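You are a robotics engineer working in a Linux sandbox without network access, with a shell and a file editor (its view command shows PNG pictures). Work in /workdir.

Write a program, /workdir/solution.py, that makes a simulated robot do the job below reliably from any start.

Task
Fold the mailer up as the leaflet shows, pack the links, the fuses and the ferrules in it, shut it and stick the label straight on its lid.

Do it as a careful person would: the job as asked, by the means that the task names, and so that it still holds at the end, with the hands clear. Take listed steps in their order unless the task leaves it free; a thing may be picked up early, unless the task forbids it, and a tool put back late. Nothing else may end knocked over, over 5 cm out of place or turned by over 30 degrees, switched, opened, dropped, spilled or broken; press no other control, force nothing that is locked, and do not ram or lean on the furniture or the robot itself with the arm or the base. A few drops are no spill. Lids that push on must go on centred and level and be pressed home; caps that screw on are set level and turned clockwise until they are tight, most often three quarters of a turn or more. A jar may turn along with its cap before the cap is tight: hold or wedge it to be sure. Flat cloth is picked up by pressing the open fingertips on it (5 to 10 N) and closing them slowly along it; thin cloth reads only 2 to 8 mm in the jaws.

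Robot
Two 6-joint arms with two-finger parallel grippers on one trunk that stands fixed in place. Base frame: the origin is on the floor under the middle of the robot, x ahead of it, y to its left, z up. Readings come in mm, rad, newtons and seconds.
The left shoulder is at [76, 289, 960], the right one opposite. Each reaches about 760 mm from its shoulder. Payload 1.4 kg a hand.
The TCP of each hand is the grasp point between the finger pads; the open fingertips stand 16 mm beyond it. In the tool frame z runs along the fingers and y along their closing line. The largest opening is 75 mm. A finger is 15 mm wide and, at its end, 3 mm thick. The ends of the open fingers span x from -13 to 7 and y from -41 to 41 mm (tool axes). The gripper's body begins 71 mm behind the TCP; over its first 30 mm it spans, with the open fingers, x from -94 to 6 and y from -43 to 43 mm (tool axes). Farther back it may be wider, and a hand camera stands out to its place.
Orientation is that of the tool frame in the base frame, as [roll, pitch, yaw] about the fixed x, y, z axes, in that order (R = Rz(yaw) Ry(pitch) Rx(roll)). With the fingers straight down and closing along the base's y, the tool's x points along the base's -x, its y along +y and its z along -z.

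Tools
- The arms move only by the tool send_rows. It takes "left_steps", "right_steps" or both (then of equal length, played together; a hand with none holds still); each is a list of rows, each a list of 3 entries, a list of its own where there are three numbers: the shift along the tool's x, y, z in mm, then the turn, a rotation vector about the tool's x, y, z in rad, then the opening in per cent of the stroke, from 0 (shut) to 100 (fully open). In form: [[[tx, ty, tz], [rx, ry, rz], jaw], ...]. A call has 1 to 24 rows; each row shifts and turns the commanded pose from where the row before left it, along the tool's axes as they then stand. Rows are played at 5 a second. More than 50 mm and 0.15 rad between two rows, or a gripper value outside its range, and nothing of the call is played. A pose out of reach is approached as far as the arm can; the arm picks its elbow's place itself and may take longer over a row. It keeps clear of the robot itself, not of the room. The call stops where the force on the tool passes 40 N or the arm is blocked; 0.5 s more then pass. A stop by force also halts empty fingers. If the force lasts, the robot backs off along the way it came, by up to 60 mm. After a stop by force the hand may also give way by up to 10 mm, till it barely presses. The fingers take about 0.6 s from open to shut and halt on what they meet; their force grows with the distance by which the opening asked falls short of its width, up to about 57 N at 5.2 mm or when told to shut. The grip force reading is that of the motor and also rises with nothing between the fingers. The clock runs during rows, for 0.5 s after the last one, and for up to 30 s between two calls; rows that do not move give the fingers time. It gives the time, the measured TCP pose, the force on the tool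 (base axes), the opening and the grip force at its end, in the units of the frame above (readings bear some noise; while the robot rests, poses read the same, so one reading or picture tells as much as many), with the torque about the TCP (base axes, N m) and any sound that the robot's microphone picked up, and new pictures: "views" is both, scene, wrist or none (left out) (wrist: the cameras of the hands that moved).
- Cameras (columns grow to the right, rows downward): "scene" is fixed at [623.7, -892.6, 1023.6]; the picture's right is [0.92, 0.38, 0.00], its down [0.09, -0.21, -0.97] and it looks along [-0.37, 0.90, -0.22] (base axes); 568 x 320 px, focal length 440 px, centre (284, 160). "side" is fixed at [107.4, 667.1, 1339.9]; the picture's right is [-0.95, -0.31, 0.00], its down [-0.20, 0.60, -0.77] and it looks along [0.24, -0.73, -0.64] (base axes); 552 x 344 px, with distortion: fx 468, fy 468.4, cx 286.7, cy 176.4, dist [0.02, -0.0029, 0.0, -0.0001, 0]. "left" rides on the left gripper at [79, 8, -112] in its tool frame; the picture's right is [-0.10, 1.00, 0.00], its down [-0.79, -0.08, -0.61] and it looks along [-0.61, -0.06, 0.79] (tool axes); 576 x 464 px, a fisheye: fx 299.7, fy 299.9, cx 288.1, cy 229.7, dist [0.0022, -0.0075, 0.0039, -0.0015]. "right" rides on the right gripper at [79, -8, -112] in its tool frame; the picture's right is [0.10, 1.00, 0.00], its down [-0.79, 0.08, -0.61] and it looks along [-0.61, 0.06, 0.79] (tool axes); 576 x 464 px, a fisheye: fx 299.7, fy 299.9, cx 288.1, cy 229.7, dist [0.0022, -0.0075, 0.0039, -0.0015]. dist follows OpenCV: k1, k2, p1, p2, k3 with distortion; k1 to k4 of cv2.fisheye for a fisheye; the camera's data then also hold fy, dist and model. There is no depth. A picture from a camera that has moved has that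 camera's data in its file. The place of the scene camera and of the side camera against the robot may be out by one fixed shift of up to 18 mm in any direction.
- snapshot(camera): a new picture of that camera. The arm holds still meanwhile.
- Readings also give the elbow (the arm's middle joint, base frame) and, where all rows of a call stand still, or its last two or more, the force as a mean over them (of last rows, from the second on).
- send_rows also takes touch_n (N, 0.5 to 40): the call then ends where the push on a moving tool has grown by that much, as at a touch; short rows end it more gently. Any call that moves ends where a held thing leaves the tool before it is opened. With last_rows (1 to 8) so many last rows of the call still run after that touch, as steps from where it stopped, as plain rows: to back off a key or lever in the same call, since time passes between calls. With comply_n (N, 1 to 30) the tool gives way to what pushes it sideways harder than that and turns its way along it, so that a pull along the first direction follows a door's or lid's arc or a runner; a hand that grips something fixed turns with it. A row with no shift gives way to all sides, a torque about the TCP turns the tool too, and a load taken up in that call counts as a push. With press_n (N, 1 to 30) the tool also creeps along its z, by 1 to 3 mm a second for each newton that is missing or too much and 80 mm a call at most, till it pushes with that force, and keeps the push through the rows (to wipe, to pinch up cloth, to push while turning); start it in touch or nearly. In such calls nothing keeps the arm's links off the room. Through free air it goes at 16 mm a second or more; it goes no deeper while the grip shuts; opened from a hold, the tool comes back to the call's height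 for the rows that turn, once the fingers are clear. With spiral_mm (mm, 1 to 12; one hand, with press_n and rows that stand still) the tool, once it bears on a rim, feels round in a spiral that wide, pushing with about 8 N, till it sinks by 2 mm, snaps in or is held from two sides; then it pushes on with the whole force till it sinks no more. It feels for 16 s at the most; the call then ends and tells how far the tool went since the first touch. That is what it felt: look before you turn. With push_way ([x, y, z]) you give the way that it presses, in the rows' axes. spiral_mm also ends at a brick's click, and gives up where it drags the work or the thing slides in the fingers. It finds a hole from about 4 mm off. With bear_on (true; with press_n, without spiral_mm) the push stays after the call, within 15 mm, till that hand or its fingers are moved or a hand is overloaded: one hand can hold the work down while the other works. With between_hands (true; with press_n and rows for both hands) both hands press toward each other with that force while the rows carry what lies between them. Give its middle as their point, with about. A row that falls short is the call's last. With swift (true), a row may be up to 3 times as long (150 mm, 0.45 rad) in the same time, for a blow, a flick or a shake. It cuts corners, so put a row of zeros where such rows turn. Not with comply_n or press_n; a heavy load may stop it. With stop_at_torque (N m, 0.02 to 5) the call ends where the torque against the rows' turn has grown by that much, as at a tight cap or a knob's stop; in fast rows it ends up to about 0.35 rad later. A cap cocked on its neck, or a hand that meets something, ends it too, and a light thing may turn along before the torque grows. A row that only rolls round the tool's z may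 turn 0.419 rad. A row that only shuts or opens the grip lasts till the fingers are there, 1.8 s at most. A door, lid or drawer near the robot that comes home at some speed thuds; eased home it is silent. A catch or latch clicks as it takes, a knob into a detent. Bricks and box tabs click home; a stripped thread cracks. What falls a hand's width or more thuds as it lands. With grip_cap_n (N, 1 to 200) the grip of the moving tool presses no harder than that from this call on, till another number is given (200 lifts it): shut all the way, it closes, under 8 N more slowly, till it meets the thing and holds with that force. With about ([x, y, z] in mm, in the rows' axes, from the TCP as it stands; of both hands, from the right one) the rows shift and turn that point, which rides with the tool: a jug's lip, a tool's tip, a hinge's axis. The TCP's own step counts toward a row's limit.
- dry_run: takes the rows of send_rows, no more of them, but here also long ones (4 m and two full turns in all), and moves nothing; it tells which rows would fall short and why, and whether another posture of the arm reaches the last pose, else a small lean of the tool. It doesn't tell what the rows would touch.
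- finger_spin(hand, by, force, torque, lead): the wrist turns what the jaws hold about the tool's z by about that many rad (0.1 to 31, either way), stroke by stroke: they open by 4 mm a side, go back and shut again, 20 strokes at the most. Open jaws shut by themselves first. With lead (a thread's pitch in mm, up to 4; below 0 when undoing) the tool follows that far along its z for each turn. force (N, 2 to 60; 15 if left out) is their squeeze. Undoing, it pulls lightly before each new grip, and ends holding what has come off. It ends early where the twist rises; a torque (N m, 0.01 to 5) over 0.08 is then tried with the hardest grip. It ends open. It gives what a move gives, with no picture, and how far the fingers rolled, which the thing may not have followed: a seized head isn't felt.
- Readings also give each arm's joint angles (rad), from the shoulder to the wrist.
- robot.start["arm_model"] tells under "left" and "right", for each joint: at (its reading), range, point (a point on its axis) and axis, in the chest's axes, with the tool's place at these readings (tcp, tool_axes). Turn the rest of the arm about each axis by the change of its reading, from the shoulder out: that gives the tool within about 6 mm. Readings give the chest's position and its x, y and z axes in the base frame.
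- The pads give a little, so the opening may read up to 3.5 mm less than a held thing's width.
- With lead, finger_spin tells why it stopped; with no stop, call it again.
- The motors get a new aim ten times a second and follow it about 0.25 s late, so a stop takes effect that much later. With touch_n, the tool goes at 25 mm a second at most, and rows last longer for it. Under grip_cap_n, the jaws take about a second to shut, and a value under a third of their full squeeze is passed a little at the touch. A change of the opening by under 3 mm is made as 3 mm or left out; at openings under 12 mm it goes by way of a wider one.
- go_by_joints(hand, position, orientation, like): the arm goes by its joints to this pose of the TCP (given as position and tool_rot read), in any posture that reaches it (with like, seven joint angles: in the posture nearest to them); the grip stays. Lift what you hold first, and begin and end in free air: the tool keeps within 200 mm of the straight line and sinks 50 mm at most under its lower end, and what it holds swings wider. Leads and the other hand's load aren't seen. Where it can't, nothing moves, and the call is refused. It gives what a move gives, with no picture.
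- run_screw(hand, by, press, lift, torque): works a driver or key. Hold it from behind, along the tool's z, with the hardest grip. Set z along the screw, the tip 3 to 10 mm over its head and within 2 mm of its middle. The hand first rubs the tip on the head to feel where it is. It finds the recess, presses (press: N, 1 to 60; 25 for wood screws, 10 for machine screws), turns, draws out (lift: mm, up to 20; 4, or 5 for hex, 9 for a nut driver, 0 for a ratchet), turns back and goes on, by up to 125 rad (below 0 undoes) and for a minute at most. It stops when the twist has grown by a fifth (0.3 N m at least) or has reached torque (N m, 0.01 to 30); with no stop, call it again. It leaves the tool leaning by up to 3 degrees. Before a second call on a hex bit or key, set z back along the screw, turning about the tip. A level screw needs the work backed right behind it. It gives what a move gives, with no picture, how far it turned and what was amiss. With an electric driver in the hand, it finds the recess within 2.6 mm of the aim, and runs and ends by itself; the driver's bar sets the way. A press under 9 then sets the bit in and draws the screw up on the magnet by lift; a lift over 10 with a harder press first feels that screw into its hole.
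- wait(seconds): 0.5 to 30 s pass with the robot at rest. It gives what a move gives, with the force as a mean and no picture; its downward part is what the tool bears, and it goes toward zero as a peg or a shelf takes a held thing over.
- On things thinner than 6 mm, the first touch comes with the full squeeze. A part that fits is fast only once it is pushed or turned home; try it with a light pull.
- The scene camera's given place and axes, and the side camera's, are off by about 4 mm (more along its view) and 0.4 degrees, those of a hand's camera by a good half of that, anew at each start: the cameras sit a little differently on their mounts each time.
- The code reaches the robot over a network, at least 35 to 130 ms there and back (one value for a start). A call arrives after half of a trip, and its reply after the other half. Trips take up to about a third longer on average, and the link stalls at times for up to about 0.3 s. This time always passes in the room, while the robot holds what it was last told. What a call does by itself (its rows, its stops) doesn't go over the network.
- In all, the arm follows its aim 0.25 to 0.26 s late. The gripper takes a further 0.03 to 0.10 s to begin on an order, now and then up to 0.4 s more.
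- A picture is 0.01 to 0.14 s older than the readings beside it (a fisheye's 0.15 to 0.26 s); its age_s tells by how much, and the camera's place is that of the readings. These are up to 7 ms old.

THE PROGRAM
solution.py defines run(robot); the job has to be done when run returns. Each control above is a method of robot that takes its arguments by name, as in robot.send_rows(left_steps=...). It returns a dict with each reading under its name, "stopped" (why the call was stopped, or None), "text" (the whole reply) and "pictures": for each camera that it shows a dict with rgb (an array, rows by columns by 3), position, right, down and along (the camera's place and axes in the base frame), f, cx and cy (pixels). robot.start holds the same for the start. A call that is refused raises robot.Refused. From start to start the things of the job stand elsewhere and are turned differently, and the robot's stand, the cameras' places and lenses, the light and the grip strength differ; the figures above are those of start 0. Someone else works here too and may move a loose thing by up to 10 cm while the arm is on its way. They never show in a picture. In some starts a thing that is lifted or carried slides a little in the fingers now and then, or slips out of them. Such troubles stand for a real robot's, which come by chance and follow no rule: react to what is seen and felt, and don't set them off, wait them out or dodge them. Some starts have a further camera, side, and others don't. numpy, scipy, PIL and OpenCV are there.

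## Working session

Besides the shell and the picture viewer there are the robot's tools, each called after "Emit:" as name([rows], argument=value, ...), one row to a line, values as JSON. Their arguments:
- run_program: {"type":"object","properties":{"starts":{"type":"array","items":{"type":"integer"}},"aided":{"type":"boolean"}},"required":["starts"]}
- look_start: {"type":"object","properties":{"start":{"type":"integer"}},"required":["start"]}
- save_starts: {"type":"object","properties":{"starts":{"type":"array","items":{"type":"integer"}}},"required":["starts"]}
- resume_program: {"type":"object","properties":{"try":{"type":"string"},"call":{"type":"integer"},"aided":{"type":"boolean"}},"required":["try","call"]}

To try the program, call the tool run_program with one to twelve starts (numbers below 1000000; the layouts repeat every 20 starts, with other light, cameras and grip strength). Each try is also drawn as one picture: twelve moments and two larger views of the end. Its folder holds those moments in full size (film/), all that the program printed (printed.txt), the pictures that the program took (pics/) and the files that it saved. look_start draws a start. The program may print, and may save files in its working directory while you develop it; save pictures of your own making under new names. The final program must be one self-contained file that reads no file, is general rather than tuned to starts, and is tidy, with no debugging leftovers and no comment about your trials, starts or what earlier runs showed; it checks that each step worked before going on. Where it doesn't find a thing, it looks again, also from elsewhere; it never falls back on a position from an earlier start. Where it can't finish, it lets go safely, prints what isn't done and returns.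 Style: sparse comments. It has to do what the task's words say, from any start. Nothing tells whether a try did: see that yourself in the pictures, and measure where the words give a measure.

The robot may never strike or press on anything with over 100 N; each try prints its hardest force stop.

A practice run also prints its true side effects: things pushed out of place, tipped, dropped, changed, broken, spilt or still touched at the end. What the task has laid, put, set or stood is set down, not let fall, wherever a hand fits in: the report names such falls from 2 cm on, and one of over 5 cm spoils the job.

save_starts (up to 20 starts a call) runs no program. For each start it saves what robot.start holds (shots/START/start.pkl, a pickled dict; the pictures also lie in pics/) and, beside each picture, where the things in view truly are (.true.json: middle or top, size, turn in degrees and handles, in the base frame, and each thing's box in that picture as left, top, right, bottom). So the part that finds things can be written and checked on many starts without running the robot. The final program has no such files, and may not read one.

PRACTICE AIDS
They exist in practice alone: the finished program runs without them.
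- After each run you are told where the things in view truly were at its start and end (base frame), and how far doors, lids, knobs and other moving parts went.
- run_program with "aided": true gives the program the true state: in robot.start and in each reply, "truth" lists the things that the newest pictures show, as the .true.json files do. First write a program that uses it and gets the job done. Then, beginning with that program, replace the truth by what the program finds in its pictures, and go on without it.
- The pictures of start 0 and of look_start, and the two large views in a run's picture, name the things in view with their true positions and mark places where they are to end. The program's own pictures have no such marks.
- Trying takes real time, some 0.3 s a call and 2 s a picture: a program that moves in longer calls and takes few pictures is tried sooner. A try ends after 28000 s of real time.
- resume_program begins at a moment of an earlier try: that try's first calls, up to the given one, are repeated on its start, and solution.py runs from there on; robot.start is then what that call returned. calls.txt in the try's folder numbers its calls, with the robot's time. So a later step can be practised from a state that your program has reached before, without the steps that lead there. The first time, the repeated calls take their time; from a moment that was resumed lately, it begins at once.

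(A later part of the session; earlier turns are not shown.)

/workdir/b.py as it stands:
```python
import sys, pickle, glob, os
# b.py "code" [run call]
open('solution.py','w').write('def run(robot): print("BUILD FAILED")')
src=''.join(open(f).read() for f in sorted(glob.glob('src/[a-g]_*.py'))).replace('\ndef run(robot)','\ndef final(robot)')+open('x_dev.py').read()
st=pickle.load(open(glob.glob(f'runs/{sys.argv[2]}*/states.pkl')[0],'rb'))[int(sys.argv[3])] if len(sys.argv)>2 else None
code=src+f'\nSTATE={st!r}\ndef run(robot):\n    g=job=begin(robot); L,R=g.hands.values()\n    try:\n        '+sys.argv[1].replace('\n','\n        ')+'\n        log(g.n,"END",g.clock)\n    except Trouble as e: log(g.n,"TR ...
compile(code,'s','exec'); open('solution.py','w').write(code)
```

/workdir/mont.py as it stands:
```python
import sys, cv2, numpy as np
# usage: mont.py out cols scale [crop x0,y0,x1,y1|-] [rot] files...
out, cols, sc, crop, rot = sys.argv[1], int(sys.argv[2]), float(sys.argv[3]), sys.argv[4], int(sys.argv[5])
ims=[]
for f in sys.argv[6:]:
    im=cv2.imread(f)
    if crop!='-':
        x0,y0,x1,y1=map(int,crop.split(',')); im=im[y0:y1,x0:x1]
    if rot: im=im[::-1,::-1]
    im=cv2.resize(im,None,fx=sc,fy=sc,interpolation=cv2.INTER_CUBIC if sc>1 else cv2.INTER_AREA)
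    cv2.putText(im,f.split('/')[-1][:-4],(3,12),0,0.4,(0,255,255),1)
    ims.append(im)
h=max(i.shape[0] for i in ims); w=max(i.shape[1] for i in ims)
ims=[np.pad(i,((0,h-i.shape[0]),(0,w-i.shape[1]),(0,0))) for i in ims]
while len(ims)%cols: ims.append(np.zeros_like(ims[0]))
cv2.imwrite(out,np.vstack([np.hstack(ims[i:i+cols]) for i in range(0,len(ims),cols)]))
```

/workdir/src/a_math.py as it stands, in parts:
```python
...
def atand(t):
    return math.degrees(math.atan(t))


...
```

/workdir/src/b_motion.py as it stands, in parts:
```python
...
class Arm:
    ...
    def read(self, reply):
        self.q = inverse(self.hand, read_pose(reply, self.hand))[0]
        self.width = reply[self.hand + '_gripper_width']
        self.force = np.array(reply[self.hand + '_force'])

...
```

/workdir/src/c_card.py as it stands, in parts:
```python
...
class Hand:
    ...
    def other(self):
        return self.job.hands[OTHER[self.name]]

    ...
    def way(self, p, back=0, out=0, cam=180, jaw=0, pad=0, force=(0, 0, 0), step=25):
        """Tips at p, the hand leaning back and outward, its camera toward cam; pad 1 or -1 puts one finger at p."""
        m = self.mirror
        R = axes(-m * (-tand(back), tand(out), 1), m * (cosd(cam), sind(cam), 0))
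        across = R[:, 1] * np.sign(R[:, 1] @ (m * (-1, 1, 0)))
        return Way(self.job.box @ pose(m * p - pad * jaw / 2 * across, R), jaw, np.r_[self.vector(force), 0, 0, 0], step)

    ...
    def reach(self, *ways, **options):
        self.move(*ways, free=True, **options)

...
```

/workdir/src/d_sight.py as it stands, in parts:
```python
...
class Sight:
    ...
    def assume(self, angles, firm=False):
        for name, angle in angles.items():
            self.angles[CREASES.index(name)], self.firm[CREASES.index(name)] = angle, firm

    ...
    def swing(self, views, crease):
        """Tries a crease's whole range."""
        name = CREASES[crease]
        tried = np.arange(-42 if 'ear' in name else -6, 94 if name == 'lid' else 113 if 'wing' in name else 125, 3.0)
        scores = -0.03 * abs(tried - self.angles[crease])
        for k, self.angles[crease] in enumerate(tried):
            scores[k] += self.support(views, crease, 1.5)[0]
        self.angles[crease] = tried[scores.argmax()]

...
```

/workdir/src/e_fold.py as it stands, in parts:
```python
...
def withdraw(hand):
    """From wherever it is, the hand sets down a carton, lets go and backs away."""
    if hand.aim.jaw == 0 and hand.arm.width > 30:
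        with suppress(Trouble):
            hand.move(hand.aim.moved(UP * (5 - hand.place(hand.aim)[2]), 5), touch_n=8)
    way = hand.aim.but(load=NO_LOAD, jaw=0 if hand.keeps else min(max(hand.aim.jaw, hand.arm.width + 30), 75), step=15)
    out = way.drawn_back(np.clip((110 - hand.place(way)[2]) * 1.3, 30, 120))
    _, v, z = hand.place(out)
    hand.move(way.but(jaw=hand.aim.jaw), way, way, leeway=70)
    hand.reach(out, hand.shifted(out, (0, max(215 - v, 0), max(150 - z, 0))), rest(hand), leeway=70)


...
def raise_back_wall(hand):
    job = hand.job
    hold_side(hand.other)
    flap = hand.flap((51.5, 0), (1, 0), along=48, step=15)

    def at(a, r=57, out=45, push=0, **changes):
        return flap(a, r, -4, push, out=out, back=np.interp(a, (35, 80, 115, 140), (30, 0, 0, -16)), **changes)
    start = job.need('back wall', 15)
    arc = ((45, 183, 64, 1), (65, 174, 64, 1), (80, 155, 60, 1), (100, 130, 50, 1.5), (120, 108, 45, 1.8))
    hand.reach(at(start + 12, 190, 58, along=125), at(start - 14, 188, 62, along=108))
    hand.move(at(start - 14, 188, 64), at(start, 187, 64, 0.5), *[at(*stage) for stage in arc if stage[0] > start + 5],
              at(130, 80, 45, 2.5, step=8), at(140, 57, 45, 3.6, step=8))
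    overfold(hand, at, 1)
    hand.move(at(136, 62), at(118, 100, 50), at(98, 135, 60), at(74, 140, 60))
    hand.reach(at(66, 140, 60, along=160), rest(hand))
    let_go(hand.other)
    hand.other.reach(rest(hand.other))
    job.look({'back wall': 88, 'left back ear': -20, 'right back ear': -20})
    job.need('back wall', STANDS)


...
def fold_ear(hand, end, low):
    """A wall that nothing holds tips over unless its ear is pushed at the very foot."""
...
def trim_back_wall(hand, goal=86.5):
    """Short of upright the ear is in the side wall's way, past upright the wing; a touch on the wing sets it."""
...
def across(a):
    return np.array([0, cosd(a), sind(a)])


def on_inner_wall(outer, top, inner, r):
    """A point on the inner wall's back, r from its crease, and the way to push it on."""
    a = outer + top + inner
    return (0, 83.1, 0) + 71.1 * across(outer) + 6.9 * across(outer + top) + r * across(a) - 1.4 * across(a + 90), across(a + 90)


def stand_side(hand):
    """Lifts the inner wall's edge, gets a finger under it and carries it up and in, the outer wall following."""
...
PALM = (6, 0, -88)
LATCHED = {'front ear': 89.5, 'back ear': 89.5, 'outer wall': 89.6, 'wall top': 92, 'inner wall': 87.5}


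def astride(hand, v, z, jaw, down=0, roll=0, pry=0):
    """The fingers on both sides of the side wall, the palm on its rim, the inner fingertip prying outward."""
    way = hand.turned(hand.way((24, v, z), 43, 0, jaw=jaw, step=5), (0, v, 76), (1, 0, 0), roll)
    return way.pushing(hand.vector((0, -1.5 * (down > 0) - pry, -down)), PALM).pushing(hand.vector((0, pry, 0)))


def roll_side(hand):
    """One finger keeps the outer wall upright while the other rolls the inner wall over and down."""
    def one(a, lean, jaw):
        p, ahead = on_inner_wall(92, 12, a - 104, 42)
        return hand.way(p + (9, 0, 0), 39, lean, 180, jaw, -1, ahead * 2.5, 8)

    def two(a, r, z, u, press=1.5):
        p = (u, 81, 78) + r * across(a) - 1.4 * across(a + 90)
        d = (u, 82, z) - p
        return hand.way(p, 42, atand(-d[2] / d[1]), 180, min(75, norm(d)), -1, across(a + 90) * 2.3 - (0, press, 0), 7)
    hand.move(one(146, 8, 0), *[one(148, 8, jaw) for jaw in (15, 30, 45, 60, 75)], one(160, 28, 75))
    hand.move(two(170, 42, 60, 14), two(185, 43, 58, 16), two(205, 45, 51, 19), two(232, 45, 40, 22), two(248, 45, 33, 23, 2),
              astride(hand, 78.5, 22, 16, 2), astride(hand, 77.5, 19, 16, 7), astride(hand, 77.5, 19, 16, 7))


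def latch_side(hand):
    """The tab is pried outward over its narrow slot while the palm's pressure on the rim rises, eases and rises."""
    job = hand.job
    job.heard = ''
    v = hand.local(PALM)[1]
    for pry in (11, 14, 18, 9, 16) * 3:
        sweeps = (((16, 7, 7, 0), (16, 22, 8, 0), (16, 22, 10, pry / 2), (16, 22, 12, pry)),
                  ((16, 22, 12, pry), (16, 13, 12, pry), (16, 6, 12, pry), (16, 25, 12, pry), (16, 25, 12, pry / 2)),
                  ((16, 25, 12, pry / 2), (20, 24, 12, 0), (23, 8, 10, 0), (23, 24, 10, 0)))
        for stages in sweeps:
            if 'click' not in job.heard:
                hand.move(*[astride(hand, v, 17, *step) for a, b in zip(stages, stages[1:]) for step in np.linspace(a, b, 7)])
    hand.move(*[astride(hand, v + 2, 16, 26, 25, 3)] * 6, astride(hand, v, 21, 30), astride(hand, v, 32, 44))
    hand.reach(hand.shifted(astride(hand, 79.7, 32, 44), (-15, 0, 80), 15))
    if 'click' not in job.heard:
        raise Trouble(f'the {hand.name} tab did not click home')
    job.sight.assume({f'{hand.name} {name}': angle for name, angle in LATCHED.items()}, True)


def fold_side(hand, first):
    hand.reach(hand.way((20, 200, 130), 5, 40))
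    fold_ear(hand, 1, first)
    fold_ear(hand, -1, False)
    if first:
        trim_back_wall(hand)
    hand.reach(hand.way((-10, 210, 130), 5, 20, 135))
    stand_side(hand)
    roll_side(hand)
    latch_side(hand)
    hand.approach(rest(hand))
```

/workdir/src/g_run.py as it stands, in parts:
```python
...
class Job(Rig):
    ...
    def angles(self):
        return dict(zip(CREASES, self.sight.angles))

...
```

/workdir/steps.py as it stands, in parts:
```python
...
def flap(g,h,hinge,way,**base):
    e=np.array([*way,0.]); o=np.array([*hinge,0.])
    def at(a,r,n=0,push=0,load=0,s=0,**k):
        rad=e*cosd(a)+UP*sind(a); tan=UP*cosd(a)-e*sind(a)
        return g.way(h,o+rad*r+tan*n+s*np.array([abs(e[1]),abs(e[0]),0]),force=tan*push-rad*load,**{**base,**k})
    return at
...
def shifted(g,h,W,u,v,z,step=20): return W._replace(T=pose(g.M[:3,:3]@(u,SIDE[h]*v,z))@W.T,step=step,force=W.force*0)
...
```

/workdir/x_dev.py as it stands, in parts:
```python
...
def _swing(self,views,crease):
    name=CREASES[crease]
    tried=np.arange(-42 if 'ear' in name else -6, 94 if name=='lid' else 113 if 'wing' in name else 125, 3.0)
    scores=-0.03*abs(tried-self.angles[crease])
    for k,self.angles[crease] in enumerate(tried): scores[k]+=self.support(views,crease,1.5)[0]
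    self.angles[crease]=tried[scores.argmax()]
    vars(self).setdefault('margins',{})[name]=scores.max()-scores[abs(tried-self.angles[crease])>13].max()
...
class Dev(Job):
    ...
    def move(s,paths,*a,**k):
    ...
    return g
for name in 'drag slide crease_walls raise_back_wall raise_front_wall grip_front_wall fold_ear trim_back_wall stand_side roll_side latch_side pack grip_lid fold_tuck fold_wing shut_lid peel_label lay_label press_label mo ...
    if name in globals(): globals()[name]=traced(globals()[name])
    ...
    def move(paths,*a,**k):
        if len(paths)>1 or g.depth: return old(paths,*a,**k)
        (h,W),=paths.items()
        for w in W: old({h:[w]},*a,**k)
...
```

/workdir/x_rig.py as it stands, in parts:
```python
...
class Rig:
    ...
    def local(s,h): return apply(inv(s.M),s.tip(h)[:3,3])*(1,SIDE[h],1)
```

View /workdir/runs/147_start137/film.png

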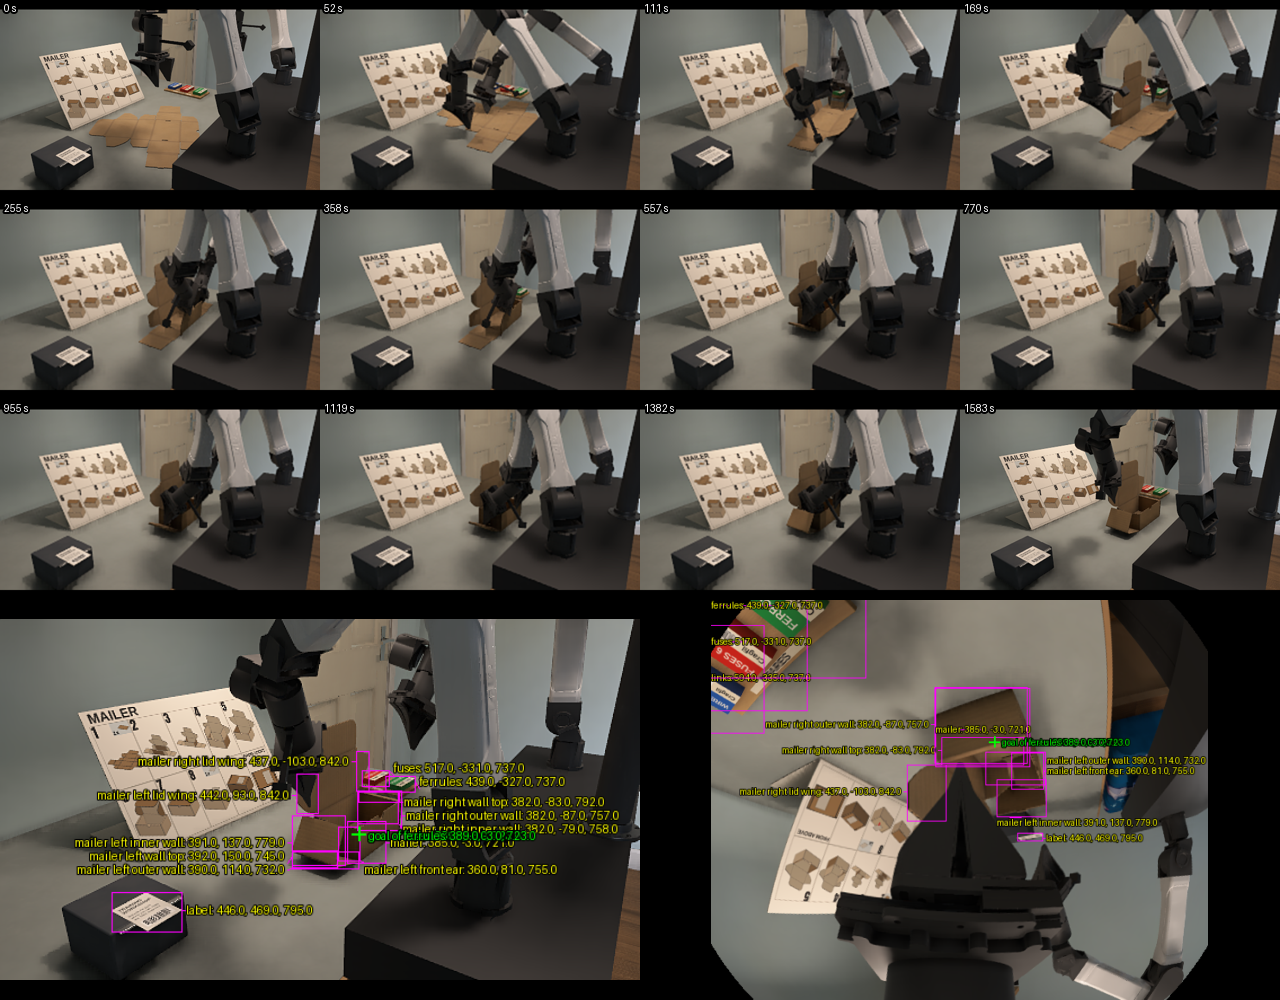

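```bash
cd /workdir && python3 mont.py v/a.png 3 0.75 - 1 runs/147_start137/pics/{234_left,262_left,265_left,283_left,288_left,266_right}.png; python3 b.py "g.fix=0; g.attempt(type(g).survey,())
for _,*s in STEPS[1:4]: g.attempt(*s)
g.loud=1; close_side(g,LEFT)"
```

```text
(no output)
```

View /workdir/v/a.png

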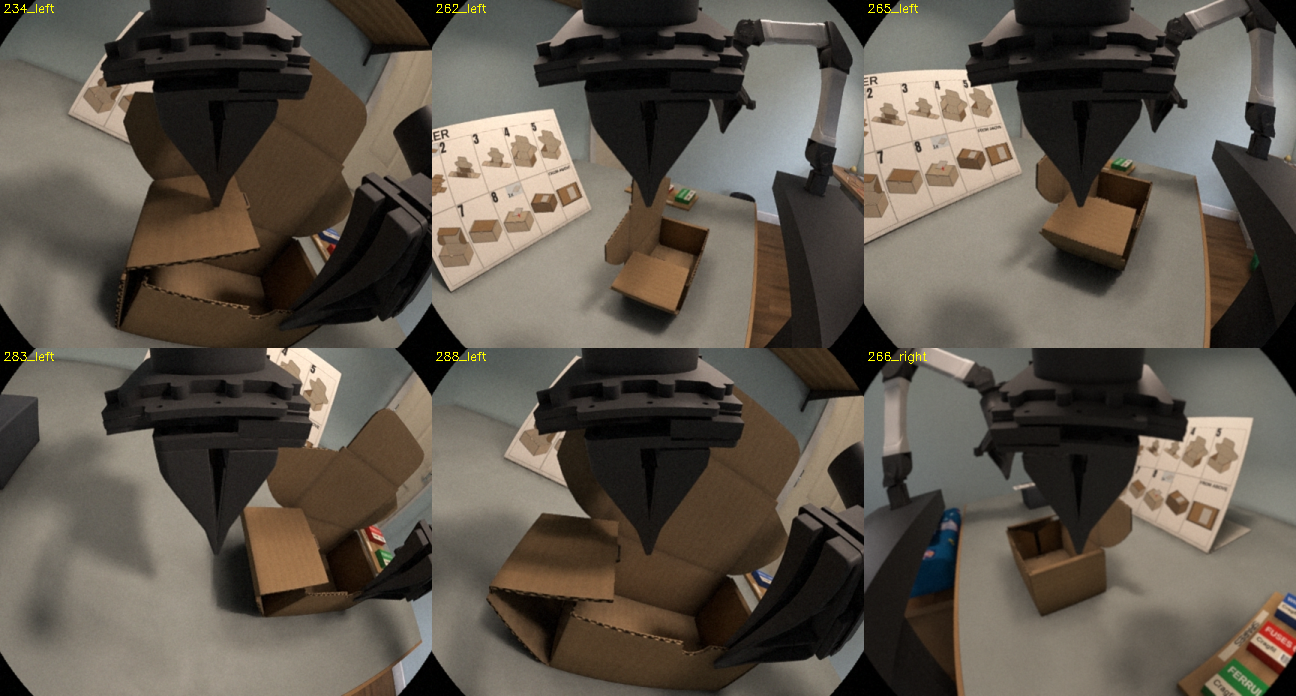

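Emit:
run_program(starts=[137], aided=true)

```text
start 137: the program ran to its end; ended at 481 s after 239 calls; force stops 0; side effects: none; picture: runs/148_start137/film.png
truly, at the start (base frame, mm): mailer middle [381.0, 100.0, 721.0], turned -63.0 degrees; links middle [594.0, -335.0, 737.0], turned -93.0 degrees; mailer inside top [385.0, 102.0, 723.0], turned -63.0 degrees; fuses middle [517.0, -331.0, 737.0], turned -93.0 degrees; ferrules middle [439.0, -327.0, 737.0], turned -93.0 degrees; label middle [446.0, 469.0, 795.0], turned -91.0 degrees; mailer left outer wall middle [326.0, 205.0, 721.0], turned to -0.0 degrees (shut 90.0, open 0.0); mailer left back ear middle [410.0, 230.0, 721.0], turned to 0.0 degrees (shut 90.0, open 0.0); mailer back wall middle [459.0, 140.0, 721.0], turned to -0.0 degrees (shut 90.0, open 0.0); mailer left wall top middle [309.0, 240.0, 721.0], turned to -0.0 degrees (shut 90.0, open 0.0); mailer left front ear middle [258.0, 152.0, 721.0], turned to -0.0 degrees (shut 90.0, open 0.0); mailer front wall middle [304.0, 60.0, 721.0], turned to 0.0 degrees (shut 90.0, open 0.0); mailer left inner wall middle [291.0, 274.0, 721.0], turned to -0.0 degrees (shut 90.0, open 0.0); mailer left lid wing middle [489.0, 266.0, 721.0], turned to 0.0 degrees (shut 90.0, open 0.0); mailer lid middle [534.0, 179.0, 721.0], turned to -0.0 degrees (shut 90.0, open 0.0); mailer right outer wall middle [436.0, -6.0, 721.0], turned to -0.0 degrees (shut 90.0, open 0.0)
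truly, at the end (base frame, mm): mailer middle [381.0, -5.0, 722.0], turned -90.0 degrees; links middle [594.0, -335.0, 737.0], turned -93.0 degrees; mailer inside top [385.0, -5.0, 723.0], turned -90.0 degrees; fuses middle [517.0, -331.0, 737.0], turned -93.0 degrees; ferrules middle [439.0, -327.0, 737.0], turned -93.0 degrees; label middle [446.0, 469.0, 795.0], turned -91.0 degrees; mailer left lid wing middle [434.0, 93.0, 842.0], turned to 0.0 degrees (shut 90.0, open 0.0); mailer right lid wing middle [437.0, -103.0, 842.0], turned to -9.1 degrees (shut 90.0, open 0.0); mailer left wall top middle [381.0, 75.0, 792.0], turned to 94.7 degrees (shut 90.0, open 0.0); mailer right wall top middle [381.0, -85.0, 792.0], turned to 93.9 degrees (shut 90.0, open 0.0); mailer left outer wall middle [381.0, 79.0, 757.0], turned to 89.6 degrees (shut 90.0, open 0.0); mailer left front ear middle [352.0, 75.0, 756.0], turned to 89.5 degrees (shut 90.0, open 0.0); mailer right outer wall middle [381.0, -88.0, 757.0], turned to 89.6 degrees (shut 90.0, open 0.0); mailer left inner wall middle [381.0, 72.0, 757.0], turned to 84.7 degrees (shut 90.0, open 0.0); mailer right front ear middle [352.0, -85.0, 756.0], turned to 89.5 degrees (shut 90.0, open 0.0); mailer right inner wall middle [381.0, -81.0, 757.0], turned to 85.5 degrees (shut 90.0, open 0.0)
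truly, parts that move: mailer left outer wall turns from 90 (shut) to 0 (open) degrees: -0 at the start, -0 to 90.4 on the way, 89.6 at the end; mailer left back ear turns from 90 (shut) to 0 (open) degrees: 0 at the start, -52.7 to 156.9 on the way, 89.5 at the end; mailer back wall turns from 90 (shut) to 0 (open) degrees: -0 at the start, -1 to 155.5 on the way, 89.5 at the end; mailer left wall top turns from 90 (shut) to 0 (open) degrees: -0 at the start, -0.7 to 94.7 on the way, 94.7 at the end; mailer left front ear turns from 90 (shut) to 0 (open) degrees: -0 at the start, -34.9 to 170.8 on the way, 89.5 at the end; mailer front wall turns from 90 (shut) to 0 (open) degrees: 0 at the start, 0 to 150.6 on the way, 89.4 at the end; mailer left inner wall turns from 90 (shut) to 0 (open) degrees: -0 at the start, -0 to 125.6 on the way, 84.7 at the end; mailer left lid wing turns from 90 (shut) to 0 (open) degrees: 0 at the start, 0 to 0 on the way, 0 at the end
```

```bash
cd /workdir && sed -n '/stand_side l/,$p' runs/148_start137/log.txt | cut -c1-130 | head -60
```

```text
208 stand_side l t=420
  209 stand_side l e-1,0,0 F-3,0,0 w0 
  210 pin l e0,0,0 F0,0,2 w0 
  211 pin l e0,1,-1 F2,0,5 w0 
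  212 pin l e0,0,-1 F-2,12,6 w0 r e0,-2,1 F-2,-5,23 w2 
  213 pin l e-1,0,-5 F2,3,0 w0 
  214 pin l e1,-1,1 F0,0,-2 w0 r e-1,0,-1 F-1,-2,21 w2 
 216 look Linner=25 | e-2,-1,-1 Linner-1(28)
  218 stand_side l e0,1,0 F0,2,0 w0 
  220 stand_side l e1,-2,1 F0,1,0 w0 
 222 look Louter=85 Ltop=10 Linner=50 | e-2,-1,-1 Louter-0(28) Linner-2(9)
223 roll_side l t=446
  224 roll_side l e-3,-4,-1 F1,-1,2 w75 
  ! 225 stopped in row 15 (left hand): the held thing left the tool; the commanded pose is now the measured one
  227 roll_side l e-1,1,3 F-4,3,13 w15 
227 latch_side l t=457
  ! 228 heard: click
  228 latch_side l e0,-2,-2 F-3,2,23 w18 
  229 latch_side l e-3,-1,-4 F-1,0,-1 w45 
  231 latch_side l e2,-2,2 F0,1,-2 w45 
  232 approach l e-2,0,-3 F-4,-1,0 w0 
 234 look LfrontE=90 LbackE=90 Louter=90 Ltop=95 Linner=85 | e-1,-3,-1
235 slide r t=473
  236 slide r e-1,0,-1 F1,-1,20 w2 
  237 free_front_wall r e-3,4,-2 F0,-1,1 w44 
  239 free_front_wall r e1,2,2 F-3,0,0 w0 
239 END 480.7
```

```bash
cd /workdir && python3 b.py "g.fix=0; g.take(robot.start); g.n=205; log('F',I(L.arm.force),I(R.arm.force),'tip',I(L.local()),'palm',I(L.local(PALM)))
tabtrace(g,L,3); latch_side(L)" 148_start137 227
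```

```text
(no output)
```

Emit:
resume_program(try="147_start137", call=205, aided=true)

```text
start 137: the program ran to its end; ended at 487 s after 14 calls; force stops 0; side effects: mb box front is still touched; picture: runs/149_start137/film.png
truly, at the start (base frame, mm): mailer middle [381.0, 100.0, 721.0], turned -63.0 degrees; links middle [594.0, -335.0, 737.0], turned -93.0 degrees; mailer inside top [385.0, 102.0, 723.0], turned -63.0 degrees; fuses middle [517.0, -331.0, 737.0], turned -93.0 degrees; ferrules middle [439.0, -327.0, 737.0], turned -93.0 degrees; label middle [446.0, 469.0, 795.0], turned -91.0 degrees; mailer left outer wall middle [326.0, 205.0, 721.0], turned to -0.0 degrees (shut 90.0, open 0.0); mailer left back ear middle [410.0, 230.0, 721.0], turned to 0.0 degrees (shut 90.0, open 0.0); mailer back wall middle [459.0, 140.0, 721.0], turned to -0.0 degrees (shut 90.0, open 0.0); mailer left wall top middle [309.0, 240.0, 721.0], turned to -0.0 degrees (shut 90.0, open 0.0); mailer left front ear middle [258.0, 152.0, 721.0], turned to -0.0 degrees (shut 90.0, open 0.0); mailer front wall middle [304.0, 60.0, 721.0], turned to 0.0 degrees (shut 90.0, open 0.0); mailer left inner wall middle [291.0, 274.0, 721.0], turned to -0.0 degrees (shut 90.0, open 0.0); mailer left lid wing middle [489.0, 266.0, 721.0], turned to 0.0 degrees (shut 90.0, open 0.0); mailer lid middle [534.0, 179.0, 721.0], turned to -0.0 degrees (shut 90.0, open 0.0); mailer right outer wall middle [436.0, -6.0, 721.0], turned to -0.0 degrees (shut 90.0, open 0.0)
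truly, at the end (base frame, mm): mailer middle [383.0, -4.0, 722.0], turned -90.0 degrees; links middle [594.0, -335.0, 737.0], turned -93.0 degrees; mailer inside top [387.0, -4.0, 723.0], turned -90.0 degrees; fuses middle [517.0, -331.0, 737.0], turned -93.0 degrees; ferrules middle [439.0, -327.0, 737.0], turned -93.0 degrees; label middle [446.0, 469.0, 795.0], turned -91.0 degrees; mailer front wall middle [331.0, -4.0, 757.0], turned to 90.0 degrees (shut 90.0, open 0.0); mailer right front ear middle [353.0, -84.0, 756.0], turned to 89.5 degrees (shut 90.0, open 0.0); mailer left wall top middle [383.0, 76.0, 792.0], turned to 94.7 degrees (shut 90.0, open 0.0); mailer left lid wing middle [435.0, 93.0, 842.0], turned to 0.0 degrees (shut 90.0, open 0.0); mailer right wall top middle [382.0, -84.0, 792.0], turned to 92.3 degrees (shut 90.0, open 0.0); mailer right inner wall middle [382.0, -81.0, 758.0], turned to 87.1 degrees (shut 90.0, open 0.0); mailer right outer wall middle [382.0, -88.0, 757.0], turned to 89.6 degrees (shut 90.0, open 0.0); mailer left inner wall middle [383.0, 72.0, 757.0], turned to 84.7 degrees (shut 90.0, open 0.0); mailer left outer wall middle [383.0, 79.0, 757.0], turned to 89.6 degrees (shut 90.0, open 0.0); mailer right back ear middle [411.0, -85.0, 756.0], turned to 89.5 degrees (shut 90.0, open 0.0)
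truly, parts that move: mailer left outer wall turns from 90 (shut) to 0 (open) degrees: -0 at the start, -0 to 90.4 on the way, 89.6 at the end; mailer left back ear turns from 90 (shut) to 0 (open) degrees: 0 at the start, -53.1 to 156.3 on the way, 89.5 at the end; mailer back wall turns from 90 (shut) to 0 (open) degrees: -0 at the start, -0.8 to 155.6 on the way, 89.3 at the end; mailer left wall top turns from 90 (shut) to 0 (open) degrees: -0 at the start, -0.8 to 94.8 on the way, 94.7 at the end; mailer left front ear turns from 90 (shut) to 0 (open) degrees: -0 at the start, -33.7 to 167 on the way, 89.5 at the end; mailer front wall turns from 90 (shut) to 0 (open) degrees: 0 at the start, 0 to 150.2 on the way, 90 at the end; mailer left inner wall turns from 90 (shut) to 0 (open) degrees: -0 at the start, -0 to 129.9 on the way, 84.7 at the end; mailer left lid wing turns from 90 (shut) to 0 (open) degrees: 0 at the start, 0 to 0 on the way, 0 at the end
```

```bash
cd /workdir && cut -c1-150 runs/149_start137/log.txt | head -30
```

```text
F -3,3,14 -1,4,19 tip 19,78,21 palm -45,78,81
205 latch_side l t=457
  206 latch_side l e-4,-4,2 F-3,4,17 w16  LfrontE=91 Louter=90 Ltop=69 Linner=109
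206 o90.4 t69 i109 foot v73.7 z4.6 tip 20,81,20 palm -44,74,80 w16.1 F -3,4,17 
  207 latch_side l e-4,-4,1 F-4,4,23 w16 
207 o90.4 t69 i109 foot v74.0 z4.6 tip 20,82,19 palm -45,74,79 w16.1 F -4,4,23 
  ! 208 heard: click
  ! 208 stopped in row 3 (left hand): the held thing left the tool; the commanded pose is now the measured one
  210 latch_side l e-1,-7,2 F0,-2,8 w16  LbackE=90 Ltop=84 Linner=95
210 o89.6 t84 i95 foot v75.4 z2.8 tip 23,79,20 palm -42,71,78 w15.8 F 0,-2,8 
  211 latch_side l e0,-3,-1 F-4,1,23 w16  Ltop=94 Linner=86
211 o90.3 t94 i86 foot v76.7 z1.6 tip 24,85,16 palm -41,73,75 w16.1 F -4,1,23 
  212 latch_side l e0,-3,-2 F-3,0,24 w16 
212 o90.3 t94 i86 foot v76.6 z1.6 tip 24,85,16 palm -41,73,75 w16.4 F -3,0,24 
  213 latch_side l e0,-3,-2 F-4,0,22 w17 
213 o90.3 t94 i86 foot v76.6 z1.6 tip 24,86,17 palm -41,74,75 w16.7 F -4,0,22 
  214 latch_side l e0,-3,-1 F-2,0,22 w17 
214 o90.3 t94 i86 foot v76.6 z1.6 tip 24,87,17 palm -41,73,75 w17.4 F -2,0,22 
  215 latch_side l e-4,-8,-2 F-1,-4,20 w26 
215 o89.6 t95 i85 foot v75.6 z1.6 tip 20,75,14 palm -44,73,74 w26.0 F -1,-4,20 
  216 latch_side l e-4,-8,-2 F0,-4,21 w26 
216 o89.6 t95 i85 foot v75.6 z1.6 tip 20,75,14 palm -44,73,74 w26.0 F 0,-4,21 
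  217 latch_side l e-6,0,-7 F0,-1,-3 w44 
217 o89.6 t95 i85 foot v75.5 z1.6 tip 18,78,25 palm -44,78,88 w44.3 F 0,-1,-3 
  219 latch_side l e1,-2,2 F2,-1,-1 w44 
219 o89.6 t95 i85 foot v75.5 z1.6 tip 10,78,114 palm -54,78,174 w44.3 F 2,-1,-1 
219 END 486.6
```

```bash
cd /workdir && python3 b.py "g.fix=0; g.take(robot.start); g.n=206; log(robot.start['stopped'],'F',I(L.arm.force),I(R.arm.force),'tip',I(L.local()),'palm',I(L.local(PALM)),L.arm.width)
g.robot.snapshot(camera='scene'); g.robot.snapshot(camera='left'); log([g.true['mailer left '+p]['now'] for p in ('outer wall','wall top','inner wall','back ear','front ear')],g.true['mailer back wall']['now'])" 148_start137 227
```

```text
(no output)
```

Emit:
resume_program(try="147_start137", call=206, aided=true)

```text
start 137: the program ran to its end; ended at 468 s after 2 calls; force stops 1, the hardest at 40 N; side effects: mb box front is still touched; mb box left side is still touched; mb box left inner is still touched; picture: runs/150_start137/film.png
truly, at the start (base frame, mm): mailer middle [381.0, 100.0, 721.0], turned -63.0 degrees; links middle [594.0, -335.0, 737.0], turned -93.0 degrees; mailer inside top [385.0, 102.0, 723.0], turned -63.0 degrees; fuses middle [517.0, -331.0, 737.0], turned -93.0 degrees; ferrules middle [439.0, -327.0, 737.0], turned -93.0 degrees; label middle [446.0, 469.0, 795.0], turned -91.0 degrees; mailer left outer wall middle [326.0, 205.0, 721.0], turned to -0.0 degrees (shut 90.0, open 0.0); mailer left back ear middle [410.0, 230.0, 721.0], turned to 0.0 degrees (shut 90.0, open 0.0); mailer back wall middle [459.0, 140.0, 721.0], turned to -0.0 degrees (shut 90.0, open 0.0); mailer left wall top middle [309.0, 240.0, 721.0], turned to -0.0 degrees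 (shut 90.0, open 0.0); mailer left front ear middle [258.0, 152.0, 721.0], turned to -0.0 degrees (shut 90.0, open 0.0); mailer front wall middle [304.0, 60.0, 721.0], turned to 0.0 degrees (shut 90.0, open 0.0); mailer left inner wall middle [291.0, 274.0, 721.0], turned to -0.0 degrees (shut 90.0, open 0.0); mailer left lid wing middle [489.0, 266.0, 721.0], turned to 0.0 degrees (shut 90.0, open 0.0); mailer lid middle [534.0, 179.0, 721.0], turned to -0.0 degrees (shut 90.0, open 0.0); mailer right outer wall middle [436.0, -6.0, 721.0], turned to -0.0 degrees (shut 90.0, open 0.0)
truly, at the end (base frame, mm): mailer middle [381.0, -3.0, 722.0], turned -90.0 degrees; links middle [594.0, -335.0, 737.0], turned -93.0 degrees; fuses middle [517.0, -331.0, 737.0], turned -93.0 degrees; ferrules middle [439.0, -327.0, 737.0], turned -93.0 degrees; label middle [446.0, 469.0, 795.0], turned -91.0 degrees; mailer left outer wall middle [381.0, 80.0, 758.0], turned to 90.2 degrees (shut 90.0, open 0.0); mailer left inner wall middle [381.0, 74.0, 761.0], turned to 114.7 degrees (shut 90.0, open 0.0); mailer left wall top middle [381.0, 77.0, 794.0], turned to 65.0 degrees (shut 90.0, open 0.0); mailer left front ear middle [352.0, 77.0, 756.0], turned to 89.7 degrees (shut 90.0, open 0.0); mailer front wall middle [329.0, -3.0, 757.0], turned to 88.6 degrees (shut 90.0, open 0.0); mailer right wall top middle [381.0, -83.0, 792.0], turned to 92.3 degrees (shut 90.0, open 0.0); mailer right inner wall middle [381.0, -80.0, 758.0], turned to 87.1 degrees (shut 90.0, open 0.0); mailer right outer wall middle [381.0, -87.0, 757.0], turned to 89.6 degrees (shut 90.0, open 0.0); mailer back wall middle [433.0, -3.0, 757.0], turned to 89.2 degrees (shut 90.0, open 0.0); mailer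 left lid wing middle [434.0, 95.0, 842.0], turned to 0.0 degrees (shut 90.0, open 0.0); mailer lid middle [434.0, -3.0, 843.0], turned to 0.7 degrees (shut 90.0, open 0.0)
truly, parts that move: mailer left outer wall turns from 90 (shut) to 0 (open) degrees: -0 at the start, -0 to 90.3 on the way, 90.2 at the end; mailer left back ear turns from 90 (shut) to 0 (open) degrees: 0 at the start, 0 to 0 on the way, 0 at the end; mailer back wall turns from 90 (shut) to 0 (open) degrees: -0 at the start, -0 to 89.4 on the way, 89.2 at the end; mailer left wall top turns from 90 (shut) to 0 (open) degrees: -0 at the start, -0 to 65.7 on the way, 65 at the end; mailer left front ear turns from 90 (shut) to 0 (open) degrees: -0 at the start, -0 to 90 on the way, 89.7 at the end; mailer front wall turns from 90 (shut) to 0 (open) degrees: 0 at the start, 0 to 88.9 on the way, 88.6 at the end; mailer left inner wall turns from 90 (shut) to 0 (open) degrees: -0 at the start, -0 to 120.2 on the way, 114.7 at the end; mailer left lid wing turns from 90 (shut) to 0 (open) degrees: 0 at the start, 0 to 0 on the way, 0 at the end
```

```bash
cd /workdir && cut -c1-350 runs/150_start137/log.txt | head -30
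```

```text
stopped in row 12 (left hand): the force on the tool passed its limit at 40 N (the readings are from after the stop); the commanded pose is now the measured one F -1,0,1 0,1,4 tip 24,84,23 palm -41,75,82 13.9
[90.2, 65.0, 114.7, 90.0, 89.7] 89.2
208 END 456.9
```

```bash
cd /workdir && python3 - <<'E'
p='src/e_fold.py'; s=open(p).read()
s=s.replace('''def roll_side(hand):
    """One finger keeps the outer wall upright while the other rolls the inner wall over and down."""
    def one(a, lean, jaw):
        p, ahead = on_inner_wall(92, 12, a - 104, 42)
        return hand.way(p + (9, 0, 0), 39, lean, 180, jaw, -1, ahead * 2.5, 8)

    def two(a, r, z, u, press=1.5):
        p = (u, 81, 78) + r * across(a) - 1.4 * across(a + 90)
        d = (u, 82, z) - p
        return hand.way(p, 42, atand(-d[2] / d[1]), 180, min(75, norm(d)), -1, across(a + 90) * 2.3 - (0, press, 0), 7)
    hand.move(one(146, 8, 0), *[one(148, 8, jaw) for jaw in (15, 30, 45, 60, 75)], one(160, 28, 75))
    hand.move(two(170, 42, 60, 14), two(185, 43, 58, 16), two(205, 45, 51, 19), two(232, 45, 40, 22), two(248, 45, 33, 23, 2),
''','''def straddle_side(hand):
    """One finger stays on the inner wall while the other opens out over the rim."""
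    def at(a, lean, jaw):
        p, ahead = on_inner_wall(92, 12, a - 104, 42)
        return hand.way(p + (9, 0, 0), 39, lean, 180, jaw, -1, ahead * 2.5, 8)
    hand.move(at(146, 8, 0), *[at(148, 8, jaw) for jaw in (15, 30, 45, 60, 75)], at(160, 28, 75))


def straddle_again(hand):
    """A rolled wall that has sprung open is stood up by the outer finger."""
    at = hand.flap((14, 83.1), (0, 1), back=40, jaw=70, pad=1, step=8)
    start = hand.job.angles[hand.name + ' outer wall']
    first = at(start, 58, -16, out=42)
    hand.reach(hand.shifted(first, (-25, 25, 65)), first)
    hand.move(at(start, 58, -2, 1, out=40), at(92, 60, -1.4, 2, out=32))


def roll_side(hand):
    """One finger keeps the outer wall upright while the other rolls the inner wall over and down."""
    def at(a, r, z, u, press=1.5):
        p = (u, 81, 78) + r * across(a) - 1.4 * across(a + 90)
        d = (u, 82, z) - p
        return hand.way(p, 42, atand(-d[2] / d[1]), 180, min(75, norm(d)), -1, across(a + 90) * 2.3 - (0, press, 0), 7)
    hand.move(at(170, 42, 60, 14), at(185, 43, 58, 16), at(205, 45, 51, 19), at(232, 45, 40, 22), at(248, 45, 33, 23, 2),
''')
s=s.replace('''astride(hand, 77.5, 19, 16, 7), astride(hand, 77.5, 19, 16, 7))
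''','''astride(hand, 77.5, 19, 16, 7), astride(hand, 77.5, 19, 16, 7))
    assume_side(hand, SPRUNG)
''')
s=s.replace('''LATCHED = {'front ear': 89.5, 'back ear': 89.5, 'outer wall': 89.6, 'wall top': 92, 'inner wall': 87.5}
''','''SPRUNG = {'outer wall': 58, 'wall top': 36, 'inner wall': 80}
LATCHED = {'front ear': 89.5, 'back ear': 89.5, 'outer wall': 89.6, 'wall top': 92, 'inner wall': 87.5}


def assume_side(hand, angles):
    hand.job.sight.assume({f'{hand.name} {name}': angle for name, angle in angles.items()}, True)
''')
s=s.replace('''    job = hand.job
    job.heard = ''
    v = hand.local(PALM)[1]
''','''    job, held = hand.job, hand.other.aim
    job.heard, stops = '', 0
    v = hand.local(PALM)[1]
''')
s=s.replace('''            if 'click' not in job.heard:
                hand.move(*[astride(hand, v, 17, *step) for a, b in zip(stages, stages[1:]) for step in np.linspace(a, b, 7)])
''','''            if 'click' in job.heard or stops > 2:
                break
            try:
                hand.move(*[astride(hand, v, 17, *step) for a, b in zip(stages, stages[1:]) for step in np.linspace(a, b, 7)])
            except Trouble:
                stops += 1
                hand.other.move(held)
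    if 'click' in job.heard:
        assume_side(hand, LATCHED)
''')
s=s.replace('''    job.sight.assume({f'{hand.name} {name}': angle for name, angle in LATCHED.items()}, True)


def fold_side''','''    assume_side(hand, LATCHED)


def fold_side''')
s=s.replace('''    hand.reach(hand.way((20, 200, 130), 5, 40))
    fold_ear(hand, 1, first)
    fold_ear(hand, -1, False)
    if first:
        trim_back_wall(hand)
    hand.reach(hand.way((-10, 210, 130), 5, 20, 135))
    stand_side(hand)
    roll_side(hand)
''','''    rolled = hand.job.angles[hand.name + ' inner wall'] > 60
    hand.reach(hand.way((20, 200, 130), 5, 40))
    if not rolled:
        fold_ear(hand, 1, first)
        fold_ear(hand, -1, False)
    if first:
        trim_back_wall(hand)
    hand.reach(hand.way((-10, 210, 130), 5, 20, 135))
    if rolled:
        straddle_again(hand)
    else:
        stand_side(hand)
        straddle_side(hand)
    roll_side(hand)
''')
open(p,'w').write(s)
p='x_dev.py'; s=open(p).read()
s=s.replace("stand_side roll_side","stand_side straddle_again roll_side")
open(p,'w').write(s)
E
sed -n '/^def latch_side/,/^def fold_side/p' src/e_fold.py
python3 b.py "g.fix=0; g.take(robot.start); g.n=206; [a.restart() for a in g.arms.values()]; g.recover(STEPS[4][2]); g.loud=1; g.film='both'; close_side(g,LEFT)" 148_start137 227
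```

```text
def latch_side(hand):
    """The tab is pried outward over its narrow slot while the palm's pressure on the rim rises, eases and rises."""
    job, held = hand.job, hand.other.aim
    job.heard, stops = '', 0
    v = hand.local(PALM)[1]
    for pry in (11, 14, 18, 9, 16) * 3:
        sweeps = (((16, 7, 7, 0), (16, 22, 8, 0), (16, 22, 10, pry / 2), (16, 22, 12, pry)),
                  ((16, 22, 12, pry), (16, 13, 12, pry), (16, 6, 12, pry), (16, 25, 12, pry), (16, 25, 12, pry / 2)),
                  ((16, 25, 12, pry / 2), (20, 24, 12, 0), (23, 8, 10, 0), (23, 24, 10, 0)))
        for stages in sweeps:
            if 'click' in job.heard or stops > 2:
                break
            try:
                hand.move(*[astride(hand, v, 17, *step) for a, b in zip(stages, stages[1:]) for step in np.linspace(a, b, 7)])
            except Trouble:
                stops += 1
                hand.other.move(held)
    if 'click' in job.heard:
        assume_side(hand, LATCHED)
    hand.move(*[astride(hand, v + 2, 16, 26, 25, 3)] * 6, astride(hand, v, 21, 30), astride(hand, v, 32, 44))
    hand.reach(hand.shifted(astride(hand, 79.7, 32, 44), (-15, 0, 80), 15))
    if 'click' not in job.heard:
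        raise Trouble(f'the {hand.name} tab did not click home')
    assume_side(hand, LATCHED)


def fold_side(hand, first):
```

Emit:
resume_program(try="147_start137", call=206, aided=true)

```text
start 137: the program ran to its end; ended at 841 s after 125 calls; force stops 1, the hardest at 40 N; side effects: mb box front is still touched; picture: runs/151_start137/film.png
truly, at the start (base frame, mm): mailer middle [381.0, 100.0, 721.0], turned -63.0 degrees; links middle [594.0, -335.0, 737.0], turned -93.0 degrees; mailer inside top [385.0, 102.0, 723.0], turned -63.0 degrees; fuses middle [517.0, -331.0, 737.0], turned -93.0 degrees; ferrules middle [439.0, -327.0, 737.0], turned -93.0 degrees; label middle [446.0, 469.0, 795.0], turned -91.0 degrees; mailer left outer wall middle [326.0, 205.0, 721.0], turned to -0.0 degrees (shut 90.0, open 0.0); mailer left back ear middle [410.0, 230.0, 721.0], turned to 0.0 degrees (shut 90.0, open 0.0); mailer back wall middle [459.0, 140.0, 721.0], turned to -0.0 degrees (shut 90.0, open 0.0); mailer left wall top middle [309.0, 240.0, 721.0], turned to -0.0 degrees (shut 90.0, open 0.0); mailer left front ear middle [258.0, 152.0, 721.0], turned to -0.0 degrees (shut 90.0, open 0.0); mailer front wall middle [304.0, 60.0, 721.0], turned to 0.0 degrees (shut 90.0, open 0.0); mailer left inner wall middle [291.0, 274.0, 721.0], turned to -0.0 degrees (shut 90.0, open 0.0); mailer left lid wing middle [489.0, 266.0, 721.0], turned to 0.0 degrees (shut 90.0, open 0.0); mailer lid middle [534.0, 179.0, 721.0], turned to -0.0 degrees (shut 90.0, open 0.0); mailer right outer wall middle [436.0, -6.0, 721.0], turned to -0.0 degrees (shut 90.0, open 0.0)
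truly, at the end (base frame, mm): mailer middle [387.0, -2.0, 722.0], turned -90.0 degrees; links middle [594.0, -335.0, 737.0], turned -93.0 degrees; fuses middle [517.0, -331.0, 737.0], turned -93.0 degrees; ferrules middle [439.0, -327.0, 737.0], turned -93.0 degrees; label middle [446.0, 469.0, 795.0], turned -91.0 degrees; mailer front wall middle [335.0, -1.0, 757.0], turned to 90.3 degrees (shut 90.0, open 0.0); mailer left lid wing middle [438.0, 96.0, 842.0], turned to 0.0 degrees (shut 90.0, open 0.0); mailer right wall top middle [386.0, -82.0, 792.0], turned to 92.0 degrees (shut 90.0, open 0.0); mailer right inner wall middle [386.0, -78.0, 758.0], turned to 87.4 degrees (shut 90.0, open 0.0); mailer right outer wall middle [386.0, -85.0, 757.0], turned to 89.6 degrees (shut 90.0, open 0.0); mailer lid middle [438.0, -2.0, 843.0], turned to 0.5 degrees (shut 90.0, open 0.0); mailer left back ear middle [416.0, 77.0, 756.0], turned to 94.2 degrees (shut 90.0, open 0.0); mailer left front ear middle [358.0, 77.0, 755.0], turned to 94.2 degrees (shut 90.0, open 0.0); mailer left inner wall middle [387.0, 111.0, 751.0], turned to 117.7 degrees (shut 90.0, open 0.0); mailer left wall top middle [387.0, 143.0, 762.0], turned to 55.3 degrees (shut 90.0, open 0.0); mailer back wall middle [438.0, -2.0, 757.0], turned to 89.7 degrees (shut 90.0, open 0.0)
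truly, parts that move: mailer left outer wall turns from 90 (shut) to 0 (open) degrees: -0 at the start, -0 to 90.3 on the way, 31.1 at the end; mailer left back ear turns from 90 (shut) to 0 (open) degrees: 0 at the start, 0 to 94.2 on the way, 94.2 at the end; mailer back wall turns from 90 (shut) to 0 (open) degrees: -0 at the start, -0 to 89.7 on the way, 89.7 at the end; mailer left wall top turns from 90 (shut) to 0 (open) degrees: -0 at the start, -0 to 65.7 on the way, 55.3 at the end; mailer left front ear turns from 90 (shut) to 0 (open) degrees: -0 at the start, -0 to 99.1 on the way, 94.2 at the end; mailer front wall turns from 90 (shut) to 0 (open) degrees: 0 at the start, 0 to 90.7 on the way, 90.3 at the end; mailer left inner wall turns from 90 (shut) to 0 (open) degrees: -0 at the start, -0 to 128.2 on the way, 117.7 at the end; mailer left lid wing turns from 90 (shut) to 0 (open) degrees: 0 at the start, 0 to 0 on the way, 0 at the end
```

```bash
cd /workdir && cut -c1-190 runs/151_start137/log.txt | head -50
```

```text
206 withdraw l t=457
  207 withdraw l e1,-5,0 F-2,2,2 w44 
  ! 208 left hand  (row 8: meet the robot's body; short by 14.0 mm and 0.0 rad)
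  ! 209 left hand  (row 1: meet the robot's body; short by 29.0 mm and 0.035 rad)
  ! 210 left hand  (row 1: meet the robot's body; short by 44.0 mm and 0.017 rad)
  ! 211 left hand  (row 1: meet the robot's body; short by 48.0 mm and 0.035 rad)
  ! 212 left hand  (row 1: meet the robot's body; short by 49.0 mm and 0.017 rad)
  ! 213 left hand  (row 1: meet the robot's body; short by 49.0 mm and 0.017 rad)
  ! 214 left hand  (row 1: meet the robot's body; short by 48.0 mm and 0.017 rad)
  ! 215 left hand  (row 1: meet the robot's body; short by 48.0 mm and 0.0 rad)
  ! 216 left hand  (row 1: meet the robot's body; short by 50.0 mm and 0.0 rad)
  ! 217 left hand  (row 1: meet the robot's body; short by 48.0 mm and 0.035 rad)
  219 withdraw l e1,1,0 F-3,1,-1 w0 
219 withdraw r t=483
  220 withdraw r e-5,5,-6 F-1,-1,1 w32 
  222 withdraw r e2,1,-2 F-1,1,-2 w0 
  223 recover l e1,1,1 F-1,0,-1 w0 r e-1,1,3 F-1,0,-2 w0 
  226 recover l e-1,-1,-1 F0,0,1 w0 r e0,-1,-1 F1,0,3 w0 
 228 look LfrontE=89 LbackE=89 Louter=51 Ltop=37 Linner=73 | e0,-1,0 FIT0.28 LfrontE+1(11) LbackE+1(20) Louter+70(9) Ltop-27 Linner-46(5)
229 grip_front_wall r t=494
  230 approach r e-1,0,0 F1,-1,1 w44 
 232 look | e-1,-1,0 FIT0.27 Ltop-27 Linner-47
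  234 grip_front_wall r e4,-2,2 F-1,-1,0 w2  box385,-3,0,0
  235 grip_front_wall r e0,2,-3 F1,-1,20 w2 
235 slide r t=505
  236 slide r e2,-1,1 F-1,-2,20 w2 
  237 fold_side l e1,-2,1 F-4,-1,1 w0 
237 fold_ear l 1 False t=509
237 fold_ear l -1 False t=509
  238 fold_side l e1,1,2 F4,-1,1 w0 
238 stand_side l t=511
  239 stand_side l e-1,0,-1 F0,-1,0 w0 
  240 pin l e-1,0,0 F-3,0,1 w0 
  241 pin l e0,1,-2 F2,-1,4 w0 
  242 pin l e6,-49,0 F-1,1,0 w0 r e2,-2,1 F0,-4,20 w2 
  243 pin l e0,-9,-5 F2,0,-1 w0 
  244 pin l e0,-4,3 F1,0,-2 w0 r e1,0,0 F-1,0,21 w2 
 246 look | e-2,0,0 FIT0.15 Louter+72 Ltop-27 Linner-33(10)
  248 stand_side l e-2,-1,1 F-1,0,1 w0 
  250 stand_side l e-3,0,-2 F-2,2,1 w0 
 252 look | e-2,0,0 FIT0.21 Louter+57(23) Ltop-27 Linner-8(2)
  254 straddle_side l e-10,23,-15 F-1,4,6 w75  Louter=25 Ltop=60 Linner=78
254 roll_side l t=542
  255 roll_side l e-6,-3,-7 F0,0,6 w16  LfrontE=99 LbackE=93 Louter=34 Linner=124
255 latch_side l t=546
  256 latch_side l e-4,1,-6 F0,-2,17 w17  LfrontE=94 LbackE=87 Louter=26
  258 latch_side l e-5,0,-7 F0,-2,20 w17 
  259 latch_side l e-6,-8,-8 F1,-2,16 w23 
  261 latch_side l e-4,2,-6 F-1,-3,19 w17  LfrontE=92
  263 latch_side l e-5,1,-7 F0,-2,20 w17 
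```

```bash
cd /workdir && python3 - <<'E'
p='src/d_sight.py'; s=open(p).read()
s=s.replace('''        tried = np.arange(-42 if 'ear' in name else -6, 94 if name == 'lid' else 113 if 'wing' in name else 125, 3.0)
''','''        most = 94 if name == 'lid' or 'outer' in name else 113 if 'wing' in name else 125
        tried = np.arange(-42 if 'ear' in name else -6, most, 3.0)
''')
open(p,'w').write(s)
p='x_dev.py'; s=open(p).read()
s=s.replace("94 if name=='lid' else","94 if name=='lid' or 'outer' in name else")
open(p,'w').write(s)
p='src/e_fold.py'; s=open(p).read()
s=s.replace('''    if 'click' in job.heard:
        assume_side(hand, LATCHED)
    hand.move(*[astride(hand, v + 2, 16, 26, 25, 3)] * 6, astride(hand, v, 21, 30), astride(hand, v, 32, 44))
    hand.reach(hand.shifted(astride(hand, 79.7, 32, 44), (-15, 0, 80), 15))
''','''    with suppress(Trouble):
        hand.move(*[astride(hand, v + 2, 16, 26, 25, 3)] * 6, astride(hand, v, 21, 30))
    hand.reach(astride(hand, v, 32, 44), hand.shifted(astride(hand, 79.7, 32, 44), (-15, 0, 80), 15))
''')
open(p,'w').write(s)
E
python3 b.py "g.fix=0; g.take(robot.start); g.n=206; assume_side(L,SPRUNG); [a.restart() for a in g.arms.values()]; g.recover(STEPS[4][2]); g.loud=1; g.film='both'; close_side(g,LEFT)" 148_start137 227
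```

```text
(no output)
```

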